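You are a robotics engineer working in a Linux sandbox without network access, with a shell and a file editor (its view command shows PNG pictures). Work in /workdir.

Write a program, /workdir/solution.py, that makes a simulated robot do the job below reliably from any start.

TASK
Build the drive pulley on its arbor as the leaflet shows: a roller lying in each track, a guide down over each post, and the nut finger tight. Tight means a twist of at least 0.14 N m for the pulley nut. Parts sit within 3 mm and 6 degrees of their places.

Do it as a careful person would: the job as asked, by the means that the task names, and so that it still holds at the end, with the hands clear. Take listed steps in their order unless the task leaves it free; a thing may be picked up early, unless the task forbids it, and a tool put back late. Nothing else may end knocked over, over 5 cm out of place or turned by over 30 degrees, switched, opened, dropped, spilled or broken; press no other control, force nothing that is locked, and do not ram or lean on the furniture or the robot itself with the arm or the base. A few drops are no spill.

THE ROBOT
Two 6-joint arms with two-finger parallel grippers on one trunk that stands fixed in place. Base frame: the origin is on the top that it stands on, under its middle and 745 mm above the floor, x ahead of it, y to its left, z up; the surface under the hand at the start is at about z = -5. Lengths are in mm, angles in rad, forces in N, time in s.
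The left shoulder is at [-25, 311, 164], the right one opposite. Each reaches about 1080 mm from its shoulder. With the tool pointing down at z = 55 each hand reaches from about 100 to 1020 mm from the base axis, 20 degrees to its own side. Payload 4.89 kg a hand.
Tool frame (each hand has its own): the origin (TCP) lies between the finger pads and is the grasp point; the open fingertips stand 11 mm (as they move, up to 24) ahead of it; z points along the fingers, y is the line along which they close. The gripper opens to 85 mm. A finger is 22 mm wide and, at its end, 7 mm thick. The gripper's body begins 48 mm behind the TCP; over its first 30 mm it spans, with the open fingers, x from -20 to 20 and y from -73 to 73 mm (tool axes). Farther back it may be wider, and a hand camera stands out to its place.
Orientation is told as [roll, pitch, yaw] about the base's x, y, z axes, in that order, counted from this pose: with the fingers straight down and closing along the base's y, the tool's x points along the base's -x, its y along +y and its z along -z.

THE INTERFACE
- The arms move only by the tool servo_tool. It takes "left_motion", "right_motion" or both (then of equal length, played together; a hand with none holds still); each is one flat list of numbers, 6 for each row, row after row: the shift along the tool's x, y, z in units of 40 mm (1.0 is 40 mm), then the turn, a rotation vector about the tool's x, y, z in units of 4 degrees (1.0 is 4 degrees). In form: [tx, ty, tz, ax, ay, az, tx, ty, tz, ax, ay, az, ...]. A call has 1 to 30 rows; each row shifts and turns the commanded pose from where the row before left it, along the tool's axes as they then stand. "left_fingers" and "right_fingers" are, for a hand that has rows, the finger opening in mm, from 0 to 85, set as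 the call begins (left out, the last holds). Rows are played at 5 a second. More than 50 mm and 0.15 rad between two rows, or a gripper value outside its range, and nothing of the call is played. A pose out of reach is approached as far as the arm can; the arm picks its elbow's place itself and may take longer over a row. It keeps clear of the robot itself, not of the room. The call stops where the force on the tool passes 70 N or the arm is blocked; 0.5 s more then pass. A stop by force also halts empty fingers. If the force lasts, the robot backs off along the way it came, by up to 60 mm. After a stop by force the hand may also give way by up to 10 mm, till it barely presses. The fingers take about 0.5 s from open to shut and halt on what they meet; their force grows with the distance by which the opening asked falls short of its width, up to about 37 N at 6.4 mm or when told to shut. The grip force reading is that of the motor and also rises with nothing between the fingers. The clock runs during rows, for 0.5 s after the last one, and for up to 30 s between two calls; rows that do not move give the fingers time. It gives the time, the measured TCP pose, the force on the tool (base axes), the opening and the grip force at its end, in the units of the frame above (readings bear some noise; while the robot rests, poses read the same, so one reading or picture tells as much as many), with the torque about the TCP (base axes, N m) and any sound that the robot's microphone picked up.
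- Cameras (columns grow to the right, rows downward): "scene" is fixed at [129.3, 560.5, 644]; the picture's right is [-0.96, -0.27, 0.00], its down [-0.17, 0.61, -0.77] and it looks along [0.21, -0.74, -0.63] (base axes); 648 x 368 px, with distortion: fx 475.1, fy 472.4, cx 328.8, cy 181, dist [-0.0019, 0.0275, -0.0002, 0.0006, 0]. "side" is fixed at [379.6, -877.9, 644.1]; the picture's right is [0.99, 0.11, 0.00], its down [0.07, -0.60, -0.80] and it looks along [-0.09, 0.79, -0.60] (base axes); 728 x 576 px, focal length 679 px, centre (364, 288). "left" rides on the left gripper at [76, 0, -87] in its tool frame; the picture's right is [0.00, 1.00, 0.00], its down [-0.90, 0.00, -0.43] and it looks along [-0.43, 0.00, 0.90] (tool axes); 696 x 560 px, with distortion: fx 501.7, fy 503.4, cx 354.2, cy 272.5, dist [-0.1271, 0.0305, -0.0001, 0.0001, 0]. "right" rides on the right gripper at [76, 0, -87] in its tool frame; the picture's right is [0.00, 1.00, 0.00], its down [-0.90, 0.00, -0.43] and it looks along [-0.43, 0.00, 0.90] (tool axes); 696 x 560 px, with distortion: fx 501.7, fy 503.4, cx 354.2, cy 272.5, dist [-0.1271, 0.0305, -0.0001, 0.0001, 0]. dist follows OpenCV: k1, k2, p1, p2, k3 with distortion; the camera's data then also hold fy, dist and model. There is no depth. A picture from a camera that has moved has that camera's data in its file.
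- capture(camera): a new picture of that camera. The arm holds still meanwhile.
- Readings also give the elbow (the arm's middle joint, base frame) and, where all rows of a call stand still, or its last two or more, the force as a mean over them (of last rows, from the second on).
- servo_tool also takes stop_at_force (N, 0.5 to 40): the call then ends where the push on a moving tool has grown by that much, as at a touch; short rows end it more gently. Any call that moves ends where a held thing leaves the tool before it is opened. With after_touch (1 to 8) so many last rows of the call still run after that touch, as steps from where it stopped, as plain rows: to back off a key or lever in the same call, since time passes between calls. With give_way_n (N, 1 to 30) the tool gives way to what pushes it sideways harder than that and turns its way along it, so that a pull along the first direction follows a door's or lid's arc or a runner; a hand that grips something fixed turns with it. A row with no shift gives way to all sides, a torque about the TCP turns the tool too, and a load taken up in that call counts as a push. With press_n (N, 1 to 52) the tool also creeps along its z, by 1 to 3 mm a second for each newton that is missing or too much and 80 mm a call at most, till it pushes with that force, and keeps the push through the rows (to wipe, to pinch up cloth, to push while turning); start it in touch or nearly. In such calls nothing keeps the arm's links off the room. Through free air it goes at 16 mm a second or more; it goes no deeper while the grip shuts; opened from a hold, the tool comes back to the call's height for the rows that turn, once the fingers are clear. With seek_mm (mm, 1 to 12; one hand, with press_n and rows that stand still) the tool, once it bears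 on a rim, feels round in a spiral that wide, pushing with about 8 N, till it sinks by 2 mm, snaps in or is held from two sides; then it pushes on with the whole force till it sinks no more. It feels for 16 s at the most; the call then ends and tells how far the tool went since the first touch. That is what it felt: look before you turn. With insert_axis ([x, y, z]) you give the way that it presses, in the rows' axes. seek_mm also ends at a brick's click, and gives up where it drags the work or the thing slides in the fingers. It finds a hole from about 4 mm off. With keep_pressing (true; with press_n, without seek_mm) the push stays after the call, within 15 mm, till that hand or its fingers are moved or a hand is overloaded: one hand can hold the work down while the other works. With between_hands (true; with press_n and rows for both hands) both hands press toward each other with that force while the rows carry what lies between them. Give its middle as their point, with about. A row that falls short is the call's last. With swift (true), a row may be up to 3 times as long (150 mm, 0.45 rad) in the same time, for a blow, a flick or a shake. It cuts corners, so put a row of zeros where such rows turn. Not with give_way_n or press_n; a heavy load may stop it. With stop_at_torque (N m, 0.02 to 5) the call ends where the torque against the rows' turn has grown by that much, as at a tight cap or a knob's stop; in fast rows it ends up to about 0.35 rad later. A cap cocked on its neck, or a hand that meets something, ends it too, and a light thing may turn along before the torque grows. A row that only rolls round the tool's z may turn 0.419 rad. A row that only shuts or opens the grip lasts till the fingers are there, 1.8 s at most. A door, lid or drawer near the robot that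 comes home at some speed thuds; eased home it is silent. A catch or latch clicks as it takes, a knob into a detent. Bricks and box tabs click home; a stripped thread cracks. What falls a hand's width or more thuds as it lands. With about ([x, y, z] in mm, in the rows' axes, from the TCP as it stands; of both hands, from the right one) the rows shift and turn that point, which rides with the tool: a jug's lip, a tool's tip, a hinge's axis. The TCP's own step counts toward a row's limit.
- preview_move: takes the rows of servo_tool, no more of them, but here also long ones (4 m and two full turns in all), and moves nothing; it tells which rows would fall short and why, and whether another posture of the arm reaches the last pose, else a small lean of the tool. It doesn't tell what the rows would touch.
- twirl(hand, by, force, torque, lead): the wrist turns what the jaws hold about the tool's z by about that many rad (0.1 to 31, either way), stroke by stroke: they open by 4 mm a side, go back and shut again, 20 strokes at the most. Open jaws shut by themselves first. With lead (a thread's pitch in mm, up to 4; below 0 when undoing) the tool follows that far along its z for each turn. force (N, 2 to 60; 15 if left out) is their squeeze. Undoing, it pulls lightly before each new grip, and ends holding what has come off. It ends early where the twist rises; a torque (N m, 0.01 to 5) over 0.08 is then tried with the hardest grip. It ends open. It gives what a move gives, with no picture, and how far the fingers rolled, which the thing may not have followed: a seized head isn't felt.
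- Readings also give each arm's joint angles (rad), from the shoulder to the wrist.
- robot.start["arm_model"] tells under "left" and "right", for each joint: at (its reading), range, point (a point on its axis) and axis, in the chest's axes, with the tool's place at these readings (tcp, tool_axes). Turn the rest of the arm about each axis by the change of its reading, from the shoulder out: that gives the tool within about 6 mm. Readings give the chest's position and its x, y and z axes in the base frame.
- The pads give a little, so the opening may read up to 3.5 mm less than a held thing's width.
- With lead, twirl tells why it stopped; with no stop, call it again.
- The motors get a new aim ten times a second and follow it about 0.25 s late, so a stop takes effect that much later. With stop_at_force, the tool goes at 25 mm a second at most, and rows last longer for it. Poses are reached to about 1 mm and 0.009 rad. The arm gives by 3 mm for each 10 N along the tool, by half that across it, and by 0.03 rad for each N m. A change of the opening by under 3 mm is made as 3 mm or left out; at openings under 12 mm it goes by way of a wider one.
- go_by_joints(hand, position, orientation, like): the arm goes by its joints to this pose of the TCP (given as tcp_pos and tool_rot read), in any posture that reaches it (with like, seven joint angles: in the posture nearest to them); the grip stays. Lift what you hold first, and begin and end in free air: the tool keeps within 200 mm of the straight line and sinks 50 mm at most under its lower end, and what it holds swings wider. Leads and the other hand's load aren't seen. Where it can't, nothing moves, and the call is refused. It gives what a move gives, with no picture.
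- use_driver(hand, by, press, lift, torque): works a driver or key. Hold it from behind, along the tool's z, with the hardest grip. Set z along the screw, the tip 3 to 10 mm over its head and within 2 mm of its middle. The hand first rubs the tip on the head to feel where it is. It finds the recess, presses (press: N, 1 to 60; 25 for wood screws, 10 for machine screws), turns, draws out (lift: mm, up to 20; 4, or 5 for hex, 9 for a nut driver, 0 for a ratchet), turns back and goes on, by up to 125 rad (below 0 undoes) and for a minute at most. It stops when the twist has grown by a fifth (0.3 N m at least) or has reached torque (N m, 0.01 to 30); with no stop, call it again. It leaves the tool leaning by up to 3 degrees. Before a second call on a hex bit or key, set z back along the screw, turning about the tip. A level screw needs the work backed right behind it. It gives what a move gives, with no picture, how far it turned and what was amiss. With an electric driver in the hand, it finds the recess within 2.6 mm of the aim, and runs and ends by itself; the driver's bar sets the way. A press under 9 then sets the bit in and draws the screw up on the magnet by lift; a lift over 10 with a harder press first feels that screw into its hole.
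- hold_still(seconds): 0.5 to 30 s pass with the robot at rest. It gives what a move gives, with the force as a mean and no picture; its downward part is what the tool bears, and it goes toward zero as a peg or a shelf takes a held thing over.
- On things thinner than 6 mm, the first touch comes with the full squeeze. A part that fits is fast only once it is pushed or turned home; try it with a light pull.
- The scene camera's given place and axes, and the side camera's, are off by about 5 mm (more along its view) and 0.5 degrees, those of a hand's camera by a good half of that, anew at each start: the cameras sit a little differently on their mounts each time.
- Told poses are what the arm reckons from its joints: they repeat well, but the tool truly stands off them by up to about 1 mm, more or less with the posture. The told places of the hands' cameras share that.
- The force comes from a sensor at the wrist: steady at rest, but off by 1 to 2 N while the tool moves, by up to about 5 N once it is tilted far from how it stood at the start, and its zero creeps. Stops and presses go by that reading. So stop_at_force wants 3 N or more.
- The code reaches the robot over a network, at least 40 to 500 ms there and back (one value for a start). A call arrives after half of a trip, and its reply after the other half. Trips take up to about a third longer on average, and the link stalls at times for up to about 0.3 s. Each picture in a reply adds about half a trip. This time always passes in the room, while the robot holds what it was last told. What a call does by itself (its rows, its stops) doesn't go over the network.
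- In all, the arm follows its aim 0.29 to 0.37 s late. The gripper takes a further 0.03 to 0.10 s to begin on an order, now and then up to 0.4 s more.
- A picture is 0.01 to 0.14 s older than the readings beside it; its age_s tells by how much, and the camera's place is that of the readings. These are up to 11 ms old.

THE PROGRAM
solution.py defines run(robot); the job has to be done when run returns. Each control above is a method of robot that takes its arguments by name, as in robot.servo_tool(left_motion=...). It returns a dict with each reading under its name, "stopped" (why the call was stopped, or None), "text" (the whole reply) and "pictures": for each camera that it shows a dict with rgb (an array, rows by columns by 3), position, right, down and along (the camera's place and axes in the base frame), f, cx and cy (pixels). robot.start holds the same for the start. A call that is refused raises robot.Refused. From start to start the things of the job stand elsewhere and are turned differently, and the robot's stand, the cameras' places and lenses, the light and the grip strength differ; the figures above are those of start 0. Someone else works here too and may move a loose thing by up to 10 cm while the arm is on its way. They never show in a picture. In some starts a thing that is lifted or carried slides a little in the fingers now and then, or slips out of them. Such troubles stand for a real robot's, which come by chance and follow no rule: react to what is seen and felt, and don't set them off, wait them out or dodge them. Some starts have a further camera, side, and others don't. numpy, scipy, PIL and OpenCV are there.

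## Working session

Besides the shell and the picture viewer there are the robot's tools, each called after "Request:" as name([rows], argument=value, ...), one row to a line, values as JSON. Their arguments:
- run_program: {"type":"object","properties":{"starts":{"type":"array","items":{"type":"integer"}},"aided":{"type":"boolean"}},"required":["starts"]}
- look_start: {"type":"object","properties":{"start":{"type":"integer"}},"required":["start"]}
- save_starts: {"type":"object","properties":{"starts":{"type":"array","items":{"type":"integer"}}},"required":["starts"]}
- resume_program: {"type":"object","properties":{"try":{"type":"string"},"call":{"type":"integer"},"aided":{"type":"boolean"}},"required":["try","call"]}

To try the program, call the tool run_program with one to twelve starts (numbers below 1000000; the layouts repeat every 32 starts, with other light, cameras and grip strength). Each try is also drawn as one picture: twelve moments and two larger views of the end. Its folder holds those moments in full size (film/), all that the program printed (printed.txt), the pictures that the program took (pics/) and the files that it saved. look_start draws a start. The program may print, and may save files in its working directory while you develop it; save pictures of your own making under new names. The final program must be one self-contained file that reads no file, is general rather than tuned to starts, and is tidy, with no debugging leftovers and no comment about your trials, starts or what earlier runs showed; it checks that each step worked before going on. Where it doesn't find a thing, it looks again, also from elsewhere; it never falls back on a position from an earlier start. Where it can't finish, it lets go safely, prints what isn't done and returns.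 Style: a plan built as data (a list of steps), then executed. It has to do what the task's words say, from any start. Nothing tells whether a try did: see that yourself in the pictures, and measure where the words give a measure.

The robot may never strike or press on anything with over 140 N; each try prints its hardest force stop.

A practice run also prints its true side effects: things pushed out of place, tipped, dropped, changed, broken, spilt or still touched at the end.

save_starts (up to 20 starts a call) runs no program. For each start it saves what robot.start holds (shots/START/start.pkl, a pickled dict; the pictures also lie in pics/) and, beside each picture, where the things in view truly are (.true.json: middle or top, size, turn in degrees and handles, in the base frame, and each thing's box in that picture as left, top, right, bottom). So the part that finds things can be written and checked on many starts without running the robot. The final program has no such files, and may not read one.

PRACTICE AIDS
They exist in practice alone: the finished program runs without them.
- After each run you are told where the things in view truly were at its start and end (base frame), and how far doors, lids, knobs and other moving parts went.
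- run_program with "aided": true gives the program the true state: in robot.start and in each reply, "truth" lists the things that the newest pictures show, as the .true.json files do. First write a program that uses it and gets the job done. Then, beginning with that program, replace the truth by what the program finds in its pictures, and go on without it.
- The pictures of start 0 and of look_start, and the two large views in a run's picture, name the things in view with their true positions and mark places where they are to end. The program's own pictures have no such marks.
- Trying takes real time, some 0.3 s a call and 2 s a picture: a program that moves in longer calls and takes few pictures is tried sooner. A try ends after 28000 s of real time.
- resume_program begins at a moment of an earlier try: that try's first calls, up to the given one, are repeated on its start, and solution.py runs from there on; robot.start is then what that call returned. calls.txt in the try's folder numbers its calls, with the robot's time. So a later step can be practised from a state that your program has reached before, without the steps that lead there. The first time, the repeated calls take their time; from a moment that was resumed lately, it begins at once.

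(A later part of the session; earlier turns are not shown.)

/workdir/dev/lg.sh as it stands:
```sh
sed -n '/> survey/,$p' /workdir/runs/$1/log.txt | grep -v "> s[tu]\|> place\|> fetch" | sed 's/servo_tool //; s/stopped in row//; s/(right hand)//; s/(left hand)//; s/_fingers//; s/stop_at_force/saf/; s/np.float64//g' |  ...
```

```bash
cd /workdir; cat dev/hooks.py; cat dev/build.sh dev/sm.sh dev/at.sh dev/vw.py dev/ed.py; ls runs | tail -20
```

```text
# ======== development hooks
import pickle, time, traceback
np.set_printoptions(suppress=True, precision=2, linewidth=170)
import builtins
LOG = open('log.txt', 'w')
def print(*a):
    builtins.print(*a, file=LOG, flush=True)
    if not str(a[0]).startswith(' '): builtins.print(*a)
DEV = {'n': 0, 'tag': '', 'truth': None}
_init = View.__init__
def _vinit(self, picture, arm, bodies):
    _init(self, picture, arm, bodies)
    DEV['n'] += 1; self.n = DEV['n']
    d = {k: v for k, v in picture.items() if k != 'rgb'}
    pickle.dump(dict(picture=d, arm=arm.name, tool=arm.tool, opening=arm.opening, mount=arm.mount, bodies=bodies, truth=DEV['truth'],
                     png=cv2.imencode('.png', self.rgb)[1], tag=DEV['tag'], load=arm.load and (arm.load.kind.name, arm.load.frame),
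                     things=[(t.kind.name, t.frame, bool(t.seat)) for t in DEV['rig'].things], table=DEV['rig'].table), open('v%03d.pkl' % DEV['n'], 'wb'))
    print('  view', DEV['n'], arm.name, DEV['tag'], 'eye', self.eye.round())
View.__init__ = _vinit
class Spy:
    def __init__(s, robot): s.r = robot; s.start = robot.start; s.Refused = robot.Refused; s.calls = 0
    def __getattr__(s, name):
        def call(**kw):
            r = getattr(s.r, name)(**kw); s.calls += 1
            if name == 'capture': DEV['truth'] = r.get('truth')
            elif name == 'preview_move':
                for k in r:
                    if 'short' in k: print('  #%d preview' % s.calls, k, str(r[k])[:150])
            else:
                h = kw.get('hand') or ('left' if 'left_motion' in kw else 'right')
                known = ('left_', 'right_', 'chest', 'clock', 'text', 'pictures', 'stopped', 'truth', 'left joints', 'right joints')
                print('  #%d' % s.calls, name, h, len(kw.get(h + '_motion', [])) // 6, {k: v for k, v in kw.items() if 'motion' not in k and k not in ('hand', 'insert_axis')} or '', r[h + '_tcp_pos'], 'F', r[h + '_force'], *(['T', r[h + '_ft_torque']] if DEV.get('T') else []), 'o', r[h + '_opening'], 't', r['clock'],
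                      (r['stopped'] or '').replace('the force on the tool changed by as much as was asked','TOUCH').split('; the commanded')[0][:200], {k: v for k, v in r.items() if not k.startswith(known)} or '')
            return r
        return call
_rinit = Rig.__init__
def _riginit(self, robot):
    DEV['rig'] = self; _rinit(self, Spy(robot))
Rig.__init__ = _riginit
def rv(F): return np.degrees(turn_of(F[:3,:3])).round(1)
def wrap(cls, name, after=None, before=None):
    f = getattr(cls, name)
    def g(self, *a, **k):
        old = DEV['tag']; DEV['tag'] = name; t = time.process_time(); b = before(self, *a, **k) if before else None
        try: r = f(self, *a, **k)
        except Setback as e:
            if not hasattr(e, 'told'): e.told = 1; print('! #%d v%d %s: %s' % (self.robot.calls, DEV['n'], name, str(e)[:90]))
            raise
        finally: DEV['tag'] = old
        print(' >', name, 'cpu %.1f' % (time.process_time() - t), *(after(self, r, b, *a, **k) if after else ()))
        return r
    setattr(cls, name, g)
    for i, s in enumerate(PLAN):
        if s[1] is f: PLAN[i] = (s[0], g, *s[2:])
def tl(ts): return ['%s%s%.2f' % (t.kind.name.split()[-1 if t.kind not in (ROLLER, SPACER) else -2], t.place.round().astype(int), t.score) for t in ts]
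wrap(Bench, 'find_arbor'); wrap(Bench, 'find_surroundings')
wrap(Bench, 'calibrate', lambda s, r, b: [s.one(ARBOR).place, {a.name: a.mount * [1, 1, 1, 57, 57, 57] for a in s.calibrated}, list(s.calibrated.values())])
wrap(Bench, 'survey', lambda s, r, b: tl(s.things))
wrap(Bench, 'study', lambda s, r, b, v: tl(r))
wrap(Hands, 'reach_for', lambda s, r, b, t, v, g: [t.kind.name, t.place, 'moved', t.place - b[:3, 3], rv(t.frame @ inverse(b)), 'foot %.1f m %.2f' % (t.foot - s.table, DEV['m'][0]), r and (r.arm.name, round(r.cost, 1), r.opening, r.fitting or r.down)], lambda s, t, v, g: t.frame.copy())
wrap(Hands, 'take'); wrap(Hands, 'set_down')
wrap(Hands, 'measure_hold', lambda s, r, b, a: [a.load.place - b[:3, 3], rv(a.load.frame @ inverse(b))], lambda s, a: a.load.frame.copy())
wrap(Builder, 'measure_stack', lambda s, r, b, *a: ['%s %s %s' % (t.kind.name, t.place - F[:3, 3], rv(t.frame @ inverse(F))[2]) for t, F in b if t.frame is not F and t.kind.radius > 50], lambda s, *a: [(t, t.frame) for t in s.things])
wrap(Builder, 'sink', lambda s, r, b, arm, goal, *a: [r, 'off goal', arm.tool[:3, 3] - goal[:3, 3]])
wrap(Builder, 'sits', lambda s, r, b, part, v: [part.kind.name, r, 'm %.2f' % DEV['m'][0], 'off', DEV['m'][1] - part.place])
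wrap(Builder, 'make_room'); wrap(Builder, 'clear_away')
_match = match
def match(thing, *a):
    r = _match(thing, *a); DEV['m'] = r, thing.place; return r
wrap(Builder, 'place'); wrap(Builder, 'fetch'); wrap(Builder, 'mount', lambda s, r, b, seat: [seat.kind.name, '=' * 30])
_run = run
def run(robot):
    t = time.process_time(); w = time.time()
    try: _run(robot)
    except Exception: print('CRASH', traceback.format_exc()[-700:])
    print('wall %.0f cpu %.0f views %d calls %d' % (time.time() - w, time.process_time() - t, DEV['n'], DEV['rig'].robot.calls))
cd /workdir; cat src/*.py dev/hooks.py > solution.py; python -c "import solution"; rm -rf __pycache__
# one line per mounted part: sinks, checks
for r in "$@"; do echo "== $r"; awk '/> reach_for/{match($0,/foot [^(]*/); p=substr($0,RSTART+5,RLENGTH-6); match($0,/np.float64\([0-9.]*/); printf "[%s c%s]", p, substr($0,RSTART+11,RLENGTH-11)} /> set_down/{printf " SD "} /seek_mm/{printf " W"} /> sink/{s=$0; sub(/\].*/,"",s); n=split(s,a," "); printf " %s%s", ($5~/True/?"":"x"), a[n]} /press_n.: [35]/{printf " P"} /twirl/{printf " T"} /> sits/{match($0,/(True|False) m [-0-9.]*/); printf " %s", substr($0,RSTART,RLENGTH)} /^!/{printf " !"} /> mount/{printf " %s\n", $6} END{print ""}' /workdir/runs/$r/log.txt | sed 's/True m /+/g; s/False m /NO/g; s/ m / /g' | tr '\n' ';'; echo; done
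# log round a call: at.sh RUN from to
sh /workdir/dev/lg.sh $1 ${4:-190} | awk -v a=$2 -v b=$3 '{if (match($0,/^  #[0-9]+/)) n=substr($0,4,RLENGTH-3)+0} n>=a&&n<=b' | sed 's/ eye .*//' 
from data import *
# vw.py run radius px n n n ... : crops round the arbor (or TCP with radius<0), with the program's belief drawn in
r=sys.argv[1]; R=float(sys.argv[2]); px=int(sys.argv[3]); ims=[]; L=[]
for n in sys.argv[4:]:
    rr=r
    if ':' in n: rr,n=n.split(':'); rr=r.split('_')[0]+'_start'+rr
    v=load_view('/workdir/runs/%s/v%03d.pkl'%(rr,int(n)))
    th=[Thing(KINDS[k],F,0,f) for k,F,f in v.d['things']]
    if v.d['load']: th.append(Thing(KINDS[v.d['load'][0]],v.tool@v.d['load'][1]))
    c=th[0].place+60*Z if R>0 else carry_points(v.tool,Z*(75 if v.d['tag']=='reach_for' else 25))
    th=[t for t in th if t.kind is not LEAFLET and v.shows(t.place+Z*5) or length(t.place-c)<100]
    ims.append(overlay(v,th,1.5,crop=(c,abs(R),px) if R else None,hiders=th,labels=not R)); L.append(rr[4:]+' '+n+' '+v.d['tag'])
sheet(ims,'/tmp/a.png',min(len(ims),1500//px),px,L)
def sub(f,*pairs):
    import glob
    f=glob.glob('/workdir/src/%s*'%f)[0] if f[0].isdigit() else f
    s=open(f).read()
    for a,b in zip(pairs[::2],pairs[1::2]):
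        if isinstance(a,tuple):
            i=s.index(a[0]); j=s.index(a[1],i) if a[1] else len(s); s=s[:i]+b+s[j:]
        else:
            assert a in s,(f,a); s=s.replace(a,b)
    open(f,'w').write(s)
023_start4
023_start5
023_start6
023_start7
024_start0
024_start3
024_start5
024_start6
025_start11
025_start14
025_start15
025_start20
025_start23
025_start24
025_start25
025_start28
025_start30
025_start4
025_start7
025_start8
```

```bash
cd /workdir; grep -n '^!' runs/025_start{7,23,20,4,11}/log.txt | cut -c1-170
```

```text
runs/025_start7/log.txt:76:! #90 v24 set_down: stopped in row 9 (right hand): the held thing left the tool; the commanded pose is now the
runs/025_start7/log.txt:333:! #289 v64 reach_for: the roller weight is no longer as it was seen
runs/025_start7/log.txt:373:! #322 v71 take: stopped in row 3 (right hand): the held thing left the tool; the commanded pose is now the
runs/025_start7/log.txt:515:! #427 v90 place: the nylon guide would not go down
runs/025_start7/log.txt:572:! #470 v95 place: the nylon guide would not go down
runs/025_start7/log.txt:629:! #513 v100 place: the nylon guide would not go down
runs/025_start7/log.txt:649:! #532 v104 reach_for: the nylon guide is no longer as it was seen
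runs/025_start7/log.txt:659:! #541 v107 reach_for: the nylon guide is no longer as it was seen
runs/025_start7/log.txt:669:! #550 v110 reach_for: the nylon guide is no longer as it was seen
runs/025_start7/log.txt:719:! #587 v114 place: the nylon guide would not go down
runs/025_start7/log.txt:748:! #614 v121 fetch: the arm fell short
runs/025_start23/log.txt:271:! #245 v54 place: stopped in row 6 (left hand): the held thing left the tool; the commanded pose is now the 
runs/025_start23/log.txt:517:! #441 v93 take: the arm fell short
runs/025_start23/log.txt:623:! #546 v96 reach_for: the nylon guide is no longer as it was seen
runs/025_start23/log.txt:629:! #552 v98 reach_for: the nylon guide is no longer as it was seen
runs/025_start23/log.txt:645:! #568 v100 place: stopped in row 8 (right hand): the held thing left the tool; the commanded pose is now the
runs/025_start23/log.txt:718:! #629 v111 place: the nylon guide would not go down
runs/025_start23/log.txt:784:! #681 v119 place: the nylon guide would not go down
runs/025_start23/log.txt:937:! #835 v164 fetch: no nylon guide was found within reach
runs/025_start20/log.txt:157:! #161 v38 set_down: the arm fell short
runs/025_start20/log.txt:159:! #163 v38 fetch: stopped in row 2 (left hand): the force on the tool passed its limit at 70 N (the readings
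runs/025_start20/log.txt:202:! #197 v44 place: stopped in row 3 (left hand): the held thing left the tool; the commanded pose is now the 
runs/025_start20/log.txt:381:! #334 v70 fetch: stopped in row 11 (right hand): the arm was blocked (arm near the robot's body); the comma
runs/025_start20/log.txt:396:! #350 v72 take: the arm fell short
runs/025_start20/log.txt:464:! #403 v83 reach_for: the nylon guide is no longer as it was seen
runs/025_start4/log.txt:428:! #366 v78 place: stopped in row 6 (right hand): the held thing left the tool; the commanded pose is now the
runs/025_start4/log.txt:487:! #417 v89 take: the fingers missed the nylon guide
runs/025_start4/log.txt:518:! #449 v98 reach_for: the nylon guide is no longer as it was seen
runs/025_start11/log.txt:248:! #246 v53 reach_for: the pulley half is no longer as it was seen
runs/025_start11/log.txt:262:! #259 v55 place: stopped in row 14 (left hand): the held thing left the tool; the commanded pose is now the
runs/025_start11/log.txt:427:! #391 v80 place: stopped in row 19 (left hand): the held thing left the tool; the commanded pose is now the
runs/025_start11/log.txt:570:! #505 v103 reach_for: the nylon guide is no longer as it was seen
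runs/025_start11/log.txt:576:! #511 v105 reach_for: the nylon guide is no longer as it was seen
```

```bash
cd /workdir; sh dev/at.sh 025_start20 140 170 220; echo; sh dev/at.sh 025_start20 328 356 220
```

```text
  #142 right 12 {'right': 85.0} [280.4, -417.5, 151.7] F [-0.2, 0.7, 0.0] o 85.0 t 275.8  
  view 36 right fetch
  #145 right 22  [-252.1, -674.9, 353.2] F [0.0, 0.1, 0.4] o 85.0 t 286.2  
  #147 left 30 {'left': 36.0} [415.7, -241.3, 110.3] F [1.0, -0.1, 0.0] o 36.3 t 293.1  
  #148 left 8 {'left': 36.0} [250.9, -386.6, 81.2] F [-0.3, 0.4, -1.1] o 36.3 t 295.5  
  view 37 left reach_for
 > reach_for cpu 0.8 steel bush [ 264.89 -390.51   14.32] moved [ 0.4  -0.22  0.44] [ 1.1  4.4 -0.1] foot -0.3 m 0.74 ('left', (14.2), 36, array([-0., -0., -1.]))
  #151 left 3 {'left': 36.0} [259.4, -388.7, 62.9] F [0.0, -0.5, 0.3] o 36.3 t 297.4  
  #152 left 10 {'saf': 5.0} [262.5, -389.7, 33.1] F [0.6, -0.4, 0.6] o 36.3 t 300.2  
  #153 left 3 {'left': 15.0} [262.5, -389.6, 33.1] F [1.3, -0.3, 0.7] o 21.8 t 301.7  
  #154 left 3  [262.6, -389.8, 62.8] F [-0.3, 0.0, -0.9] o 21.8 t 303.1  
 > take cpu 0.0
  #156 left 15  [206.0, -147.1, 49.8] F [-3.9, 0.8, -2.2] o 21.8 t 307.0  
  view 38 left measure_hold
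 > measure_hold cpu 0.0 [0.04 0.14 0.07] [ 0.5  0.  -0.3]
  #158 left 1  [206.2, -147.4, 39.4] F [-4.5, 1.2, -2.4] o 21.8 t 308.2  
  #159 left 10 {'saf': 4.0} [205.3, -148.3, 24.8] F [-3.5, 1.4, -0.9] o 21.8 t 310.8  10 : TOUCH 
  #160 left 3 {'left': 33.8} [205.3, -148.3, 24.7] F [-3.7, 1.2, -1.6] o 33.9 t 312.4  
  #161 left 6  [210.6, -176.4, 44.8] F [-30.5, 35.5, -17.1] o 30.0 t 314.4  
! #161 v38 set_down: the arm fell short
  #163 left 8 {'left': 85.0} [205.2, -173.9, 45.1] F [-3.4, 0.9, -1.9] o 63.2 t 315.6  2 : the force on the tool passed its limit at 70 N (the readings are from after the stop) {'stops so far': '1, the hardest at 70 N'}
! #163 v38 fetch:  2 : the force on the tool passed its limit at 70 N (the readings
  #165 left 7 {'left': 85.0} [215.5, -160.3, 153.4] F [-1.3, 0.2, -0.7] o 85.0 t 317.9  {'stops so far': '1, the hardest at 70 N'}
  view 39 left fetch
  #168 left 7 {'left': 36.0} [200.3, -133.7, 88.9] F [0.8, -0.2, 0.8] o 36.3 t 323.3  {'stops so far': '1, the hardest at 70 N'}
  view 40 left reach_for
 > reach_for cpu 1.1 steel bush [ 199.6  -133.74   13.35] moved [-0.4  -0.12 -0.8 ] [-0.   0.2 -0.3] foot -1.0 m 0.74 ('left', (0.1), 36, True)

  #328 right 1  [326.0, -226.4, 145.6] F [-0.6, 0.1, 0.6] o 16.8 t 614.2  {'stops so far': '1, the hardest at 70 N'}
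  #329 right 26 {'saf': 4} [326.5, -226.4, 86.7] F [0.0, 0.3, 0.7] o 16.8 t 620.1  {'stops so far': '1, the hardest at 70 N'}
 > sink cpu 0.0 True off goal [-0.25  0.01  5.33]
  #330 right 3 {'right': 20.2} [326.5, -226.4, 86.7] F [-0.3, 0.3, 1.0] o 19.9 t 621.5  {'stops so far': '1, the hardest at 70 N'}
  #331 right 7  [326.2, -226.5, 152.4] F [-0.9, 0.5, 0.4] o 19.9 t 623.6  {'stops so far': '1, the hardest at 70 N'}
  view 70 right mount
 > measure_stack cpu 0.1 arbor [0.36 0.12 0.  ] 0.0 pulley half [0.37 0.08 0.  ] -0.1
 > sits cpu 0.2 roller weight True m 0.53 off [-0.6   0.11  0.  ]
 > mount cpu 2.9 roller weight ==============================
  #334 right 12 {'right': 85.0} [177.2, -301.5, 147.6] F [0.5, 0.0, 0.8] o 85.0 t 626.9  11 : the arm was blocked (arm near the robot's body) {'stops so far': '2, the hardest at 70 N'}
! #334 v70 fetch:  11 : the arm was blocked (arm near the robot's body); the comma
  #335 preview right hand would fall short row 2, 3 (row 2: the arm would meet the robot's body; short by 4.0 mm and 0.017 rad; no clear posture reaches the last pose from here; it does with th
  #337 right 8 {'right': 85.0} [141.6, -299.8, 145.9] F [0.6, -0.8, 0.9] o 85.0 t 629.6  {'stops so far': '2, the hardest at 70 N'}
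  view 71 right fetch
  #340 right 30  [-196.7, -711.9, 340.7] F [-0.3, -0.1, 0.7] o 85.0 t 644.1  {'stops so far': '2, the hardest at 70 N'}
  #341 right 3  [-252.6, -672.8, 351.3] F [-0.1, -0.1, 0.6] o 85.0 t 645.5  {'stops so far': '2, the hardest at 70 N'}
  #343 left 30 {'left': 29.0} [157.2, -298.1, 349.6] F [1.1, -1.3, 0.7] o 29.6 t 652.3  {'stops so far': '2, the hardest at 70 N'}
  #344 left 10 {'left': 29.0} [139.9, -303.8, 70.9] F [0.9, -0.1, 1.5] o 29.6 t 655.1  {'stops so far': '2, the hardest at 70 N'}
  view 72 left reach_for
 > reach_for cpu 4.7 roller weight [ 126.26 -327.78    7.95] moved [-0.47 -0.74  0.68] [-4.7  4.5  0.1] foot -0.1 m 0.04 ('left', (12.2), 34, array([ 1., -0., -0.]))
  #347 left 3 {'left': 34.0} [139.6, -307.3, 51.3] F [1.0, -0.8, 1.9] o 34.3 t 657.3  {'stops so far': '2, the hardest at 70 N'}
  #348 left 10 {'saf': 5.0} [132.0, -319.5, 25.5] F [1.8, -1.2, 2.2] o 34.3 t 660.1  {'stops so far': '2, the hardest at 70 N'}
  #349 left 3 {'left': 13.0} [132.1, -319.4, 25.6] F [1.8, -1.4, 1.9] o 19.5 t 661.6  {'stops so far': '2, the hardest at 70 N'}
  #350 left 3  [132.3, -319.5, 44.6] F [-0.2, -1.1, 1.3] o 19.5 t 663.0  {'left hand out of reach, approached as far as the arm can': "row 3 (row 3: the arm would meet the robot's body; short by 10.0 mm and 0.0 rad)", 's
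! #350 v72 take: the arm fell short
  #351 preview left hand would fall short row 1, 2 (row 1: the arm would meet the robot's body; short by 13.0 mm and 0.0 rad; another posture of the arm reaches the last pose)
  #353 left 15  [246.0, -14.1, 50.1] F [1.2, -1.1, -0.2] o 19.5 t 667.1  {'stops so far': '2, the hardest at 70 N'}
  view 73 left measure_hold
 > measure_hold cpu 0.0 [ 0.74 -0.08 -0.31] [-0.4  0.  -1. ]
  #355 left 1  [246.5, -14.8, 40.3] F [0.7, -0.6, 0.1] o 19.5 t 668.3  {'stops so far': '2, the hardest at 70 N'}
  #356 left 10 {'saf': 4.0} [246.6, -14.9, 28.4] F [1.7, -0.5, 1.7] o 19.5 t 670.3  7 : TOUCH {'stops so far': '2, the hardest at 70 N'}
```

```bash
cd /workdir; grep -n -A3 '#161\|#162' runs/025_start20/log.txt | cut -c1-500 | head -12; ls runs/025_start20 | grep -v '^v' ; ls runs/025_start20/film | head -30; sed -n '158,166p' runs/025_start20/calls.txt | cut -c1-400; cd dev; python vw.py 025_start20 0 700 38 39
```

```text
156:  #161 servo_tool left 6  [210.6, -176.4, 44.8] F [-30.5, 35.5, -17.1] o 30.0 t 314.4  
157:! #161 v38 set_down: the arm fell short
158-  #163 servo_tool left 8 {'left_fingers': 85.0} [205.2, -173.9, 45.1] F [-3.4, 0.9, -1.9] o 63.2 t 315.6 stopped in row 2 (left hand): the force on the tool passed its limit at 70 N (the readings are from after the stop) {'stops so far': '1, the hardest at 70 N'}
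159-! #163 v38 fetch: stopped in row 2 (left hand): the force on the tool passed its limit at 70 N (the readings
160-  #165 servo_tool left 7 {'left_fingers': 85.0} [215.5, -160.3, 153.4] F [-1.3, 0.2, -0.7] o 85.0 t 317.9  {'stops so far': '1, the hardest at 70 N'}
calls.txt
film
film.png
log.txt
pics
printed.txt
solution.py
00_0s.png
01_37s.png
02_61s.png
03_100s.png
04_188s.png
05_238s.png
06_330s.png
07_417s.png
08_581s.png
09_799s.png
10_885s.png
11_1103s.png
158 308.2 s servo_tool
159 310.8 s servo_tool
160 312.4 s servo_tool
161 314.4 s servo_tool
162 314.5 s preview_move
163 315.6 s servo_tool
164 315.8 s preview_move
165 317.9 s servo_tool
166 318.1 s capture
```

View /tmp/a.png

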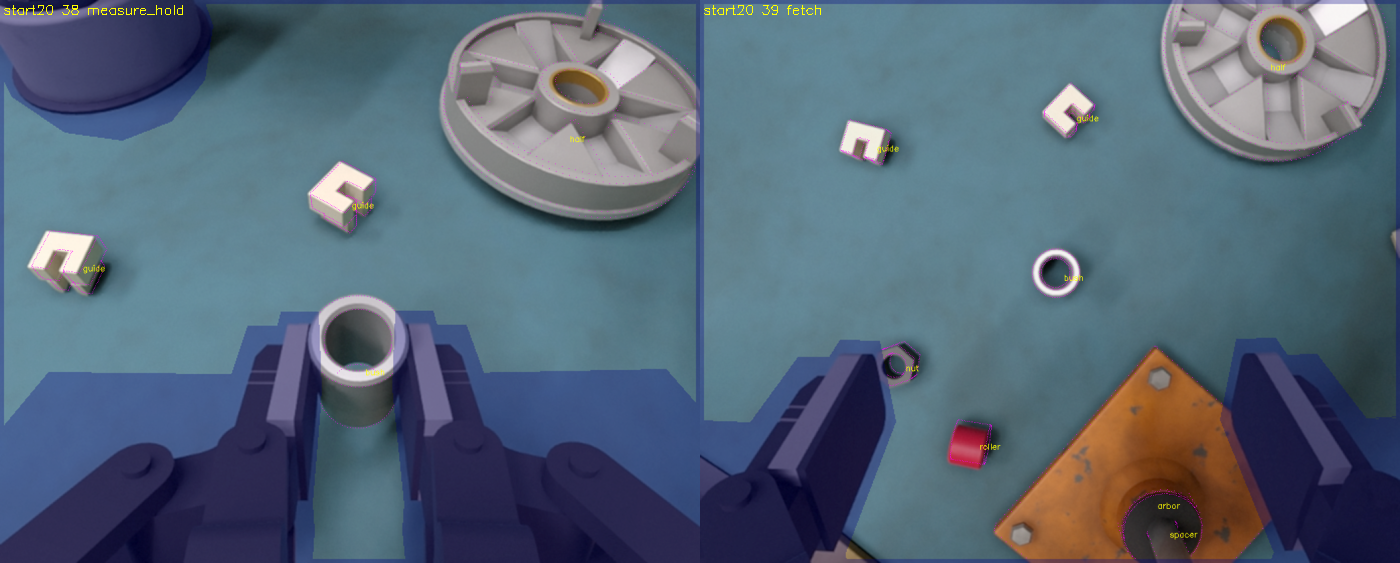

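```bash
cd /workdir/dev; cat mock.py data.py; grep -n '#334\|#335\|#350\|#351' ../runs/025_start20/log.txt | cut -c1-600; cat exp.py exp.sh
```

```text
import pickle,glob,time,sys
sys.path.insert(0,'/workdir/dev')
for f in sorted(glob.glob('/workdir/src/*.py')): exec(compile(open(f).read(),f,'exec'))
from truth import things as true_things
np.set_printoptions(suppress=True,precision=2,linewidth=170)
class Mock:
    class Refused(Exception): pass
    def __init__(s,n):
        s.start=pickle.load(open(f'/workdir/shots/{n}/start.pkl','rb')); s.start['truth']=true_things(n); s.r={k:v for k,v in s.start.items() if k!='pictures'}
        s.T={h:Arm(h,s.start).tool for h in('left','right')}; s.rows=0
    def servo_tool(s,**kw):
        for h in s.T:
            for row in np.reshape(kw.get(h+'_motion',[]),(-1,6)):
                assert length(row[:3])*40<=50 and np.radians(length(row[3:])*4)<=0.15,row
                s.T[h]=s.T[h]@pose(row[:3]*40,turn(np.radians(row[3:]*4))); s.rows+=1
            s.r[h+'_tcp_pos']=list(s.T[h][:3,3]); s.r[h+'_tool_rot']=list(Rotation.from_matrix(s.T[h][:3,:3]@FINGERS_DOWN).as_euler('xyz'))
            if h+'_fingers' in kw: s.r[h+'_opening']=kw[h+'_fingers']
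        return dict(s.r)
    def preview_move(s,**kw): return {}
    def capture(s,camera): return {'pictures':s.start['pictures']}
from mock import *
from sheet import sheet
import os,re
START=pickle.load(open('/workdir/shots/0/start.pkl','rb'))
KINDS={k.name:k for k in list(globals().values()) if isinstance(k,Kind)}
def load_view(f,arms=None):
    d=pickle.load(open(f,'rb')); a=Arm(d['arm'],START) if arms is None else arms.setdefault(d['arm'],Arm(d['arm'],START))
    a.tool=d['tool']; a.opening=d['opening']; a.mount=d['mount'].copy()
    v=View({**d['picture'],'rgb':cv2.imdecode(d['png'],1)},a,d['bodies']); v.d=d; v.name=f[-22:]; return v
def load_run(r):
    arms={}; return [load_view(f,arms) for f in sorted(glob.glob(f'/workdir/runs/{r}/v*.pkl'))]
def bgr(v): return v.rgb[:,:,::-1].copy()
RUNS=['008_start0','008_start8']+['009_start%d'%k for k in (25,2,4,10,14,15,20,21,23,24,28,30)]
def from_truth(t):
    k=KINDS[t['name']]; c=np.array(t['centre']); y=np.radians(t['yaw']); lo,hi=t['foot_top_z']
    if k in(LEAFLET,RING_BOARD,ROLLER_BOARD): return Thing(k,pose([*c[:2],lo],turn(Z*(y+PI/2))))
    if k in(HALF,PLATE): return Thing(k,pose([*c[:2],lo],turn(Z*(y+PI/6))))
    if k is ROLLER and hi-lo>18.5: return Thing(k,pose(c,turn(Z*y)@turn(Y*PI/2)))
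    if k is BUSH and t['tilt']>45: return Thing(k,pose(c,turn(Z*y)@turn(X*PI/2)))
    return Thing(k,pose(c,turn(Z*y)))
def run_truth(vs):
    out={}
    for v in vs:
        for t in v.d['truth'] or []: out[(t['name'],tuple(np.round(np.array(t['centre'][:2])/4)))]=t
    return [from_truth(t) for t in out.values() if t['name'] in KINDS]
def overlay(v,things,scale=1,crop=None,hiders=(),labels=True,gamma=.75):
    im=(255*(bgr(v)/255.)**gamma).astype(np.uint8); im[~v.open]=im[~v.open]*0.7+np.array([40,0,0])
    lo=np.zeros(2,int)
    if crop is not None:
        c=v.project(crop[0]); r=crop[1]*v.scale(crop[0]); lo=np.rint(c-r).astype(int); n=int(2*r)
        im=cv2.warpAffine(im,np.float32([[1,0,-lo[0]],[0,1,-lo[1]]]),(n,n)); scale=crop[2]/n
    im=cv2.resize(im,None,fx=scale,fy=scale,interpolation=cv2.INTER_CUBIC)
    for t in things:
        P,_=outline(t,v,v.relief([h for h in hiders if h is not t]))
        for q in (v.project(carry_points(t.frame,P))-lo+.5)*scale-.5: cv2.circle(im,tuple(int(round(x)) for x in q),1 if scale>2.5 else 0,(255,0,255),-1)
        if labels and len(P): cv2.putText(im,t.kind.name.split()[-1 if t.kind not in(ROLLER,SPACER) else -2]+(' %.2f'%t.score if getattr(t,'score',0) else ''),tuple(int(x) for x in (v.project(t.place)-lo)*scale+12),0,.4,(0,255,255),1)
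    return im
def load_old(n,R='005_start11'):
    d=pickle.load(open(f'/workdir/runs/{R}/{n}.pkl','rb')); return d
380:  #334 servo_tool right 12 {'right_fingers': 85.0} [177.2, -301.5, 147.6] F [0.5, 0.0, 0.8] o 85.0 t 626.9 stopped in row 11 (right hand): the arm was blocked (arm near the robot's body) {'stops so far': '2, the hardest at 70 N'}
381:! #334 v70 fetch: stopped in row 11 (right hand): the arm was blocked (arm near the robot's body); the comma
382:  #335 preview right hand would fall short row 2, 3 (row 2: the arm would meet the robot's body; short by 4.0 mm and 0.017 rad; no clear posture reaches the last pose from here; it does with th
395:  #350 servo_tool left 3  [132.3, -319.5, 44.6] F [-0.2, -1.1, 1.3] o 19.5 t 663.0  {'left hand out of reach, approached as far as the arm can': "row 3 (row 3: the arm would meet the robot's body; short by 10.0 mm and 0.0 rad)", 'stops so far': '2, the hardest at 70 N'}
396:! #350 v72 take: the arm fell short
397:  #351 preview left hand would fall short row 1, 2 (row 1: the arm would meet the robot's body; short by 13.0 mm and 0.0 rad; another posture of the arm reaches the last pose)
def run(robot):
    DEV['T']=1
    b, arm = begin(robot)
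    y=arm.tool[:3,1]*[1,1,0]
    g=pinch(unit(y),-Z,27,np.array([367.7,-57.2,89+25]))
    b.play(arm,line(arm.tool,g,10,0.08)+[g],27)
    b.advance(arm,shifted(g,-32*Z))
    truth(b, arm, 'half')
    g=arm.tool
    for k in range(1,15):
        s=b.play(arm,[shifted(g,-(3*k-1.5)*Z)]+[shifted(g,-3*k*Z)]*3)
        truth(b, arm, 'half')
        if s or arm.force[2]>50: break
    b.withdraw(arm,60)
    truth(b, arm, 'half','bush')
cd /workdir; cat src/*.py dev/hooks.py dev/exp_head.py dev/exp.py > solution.py; python -c "import solution"; rm -rf __pycache__
```

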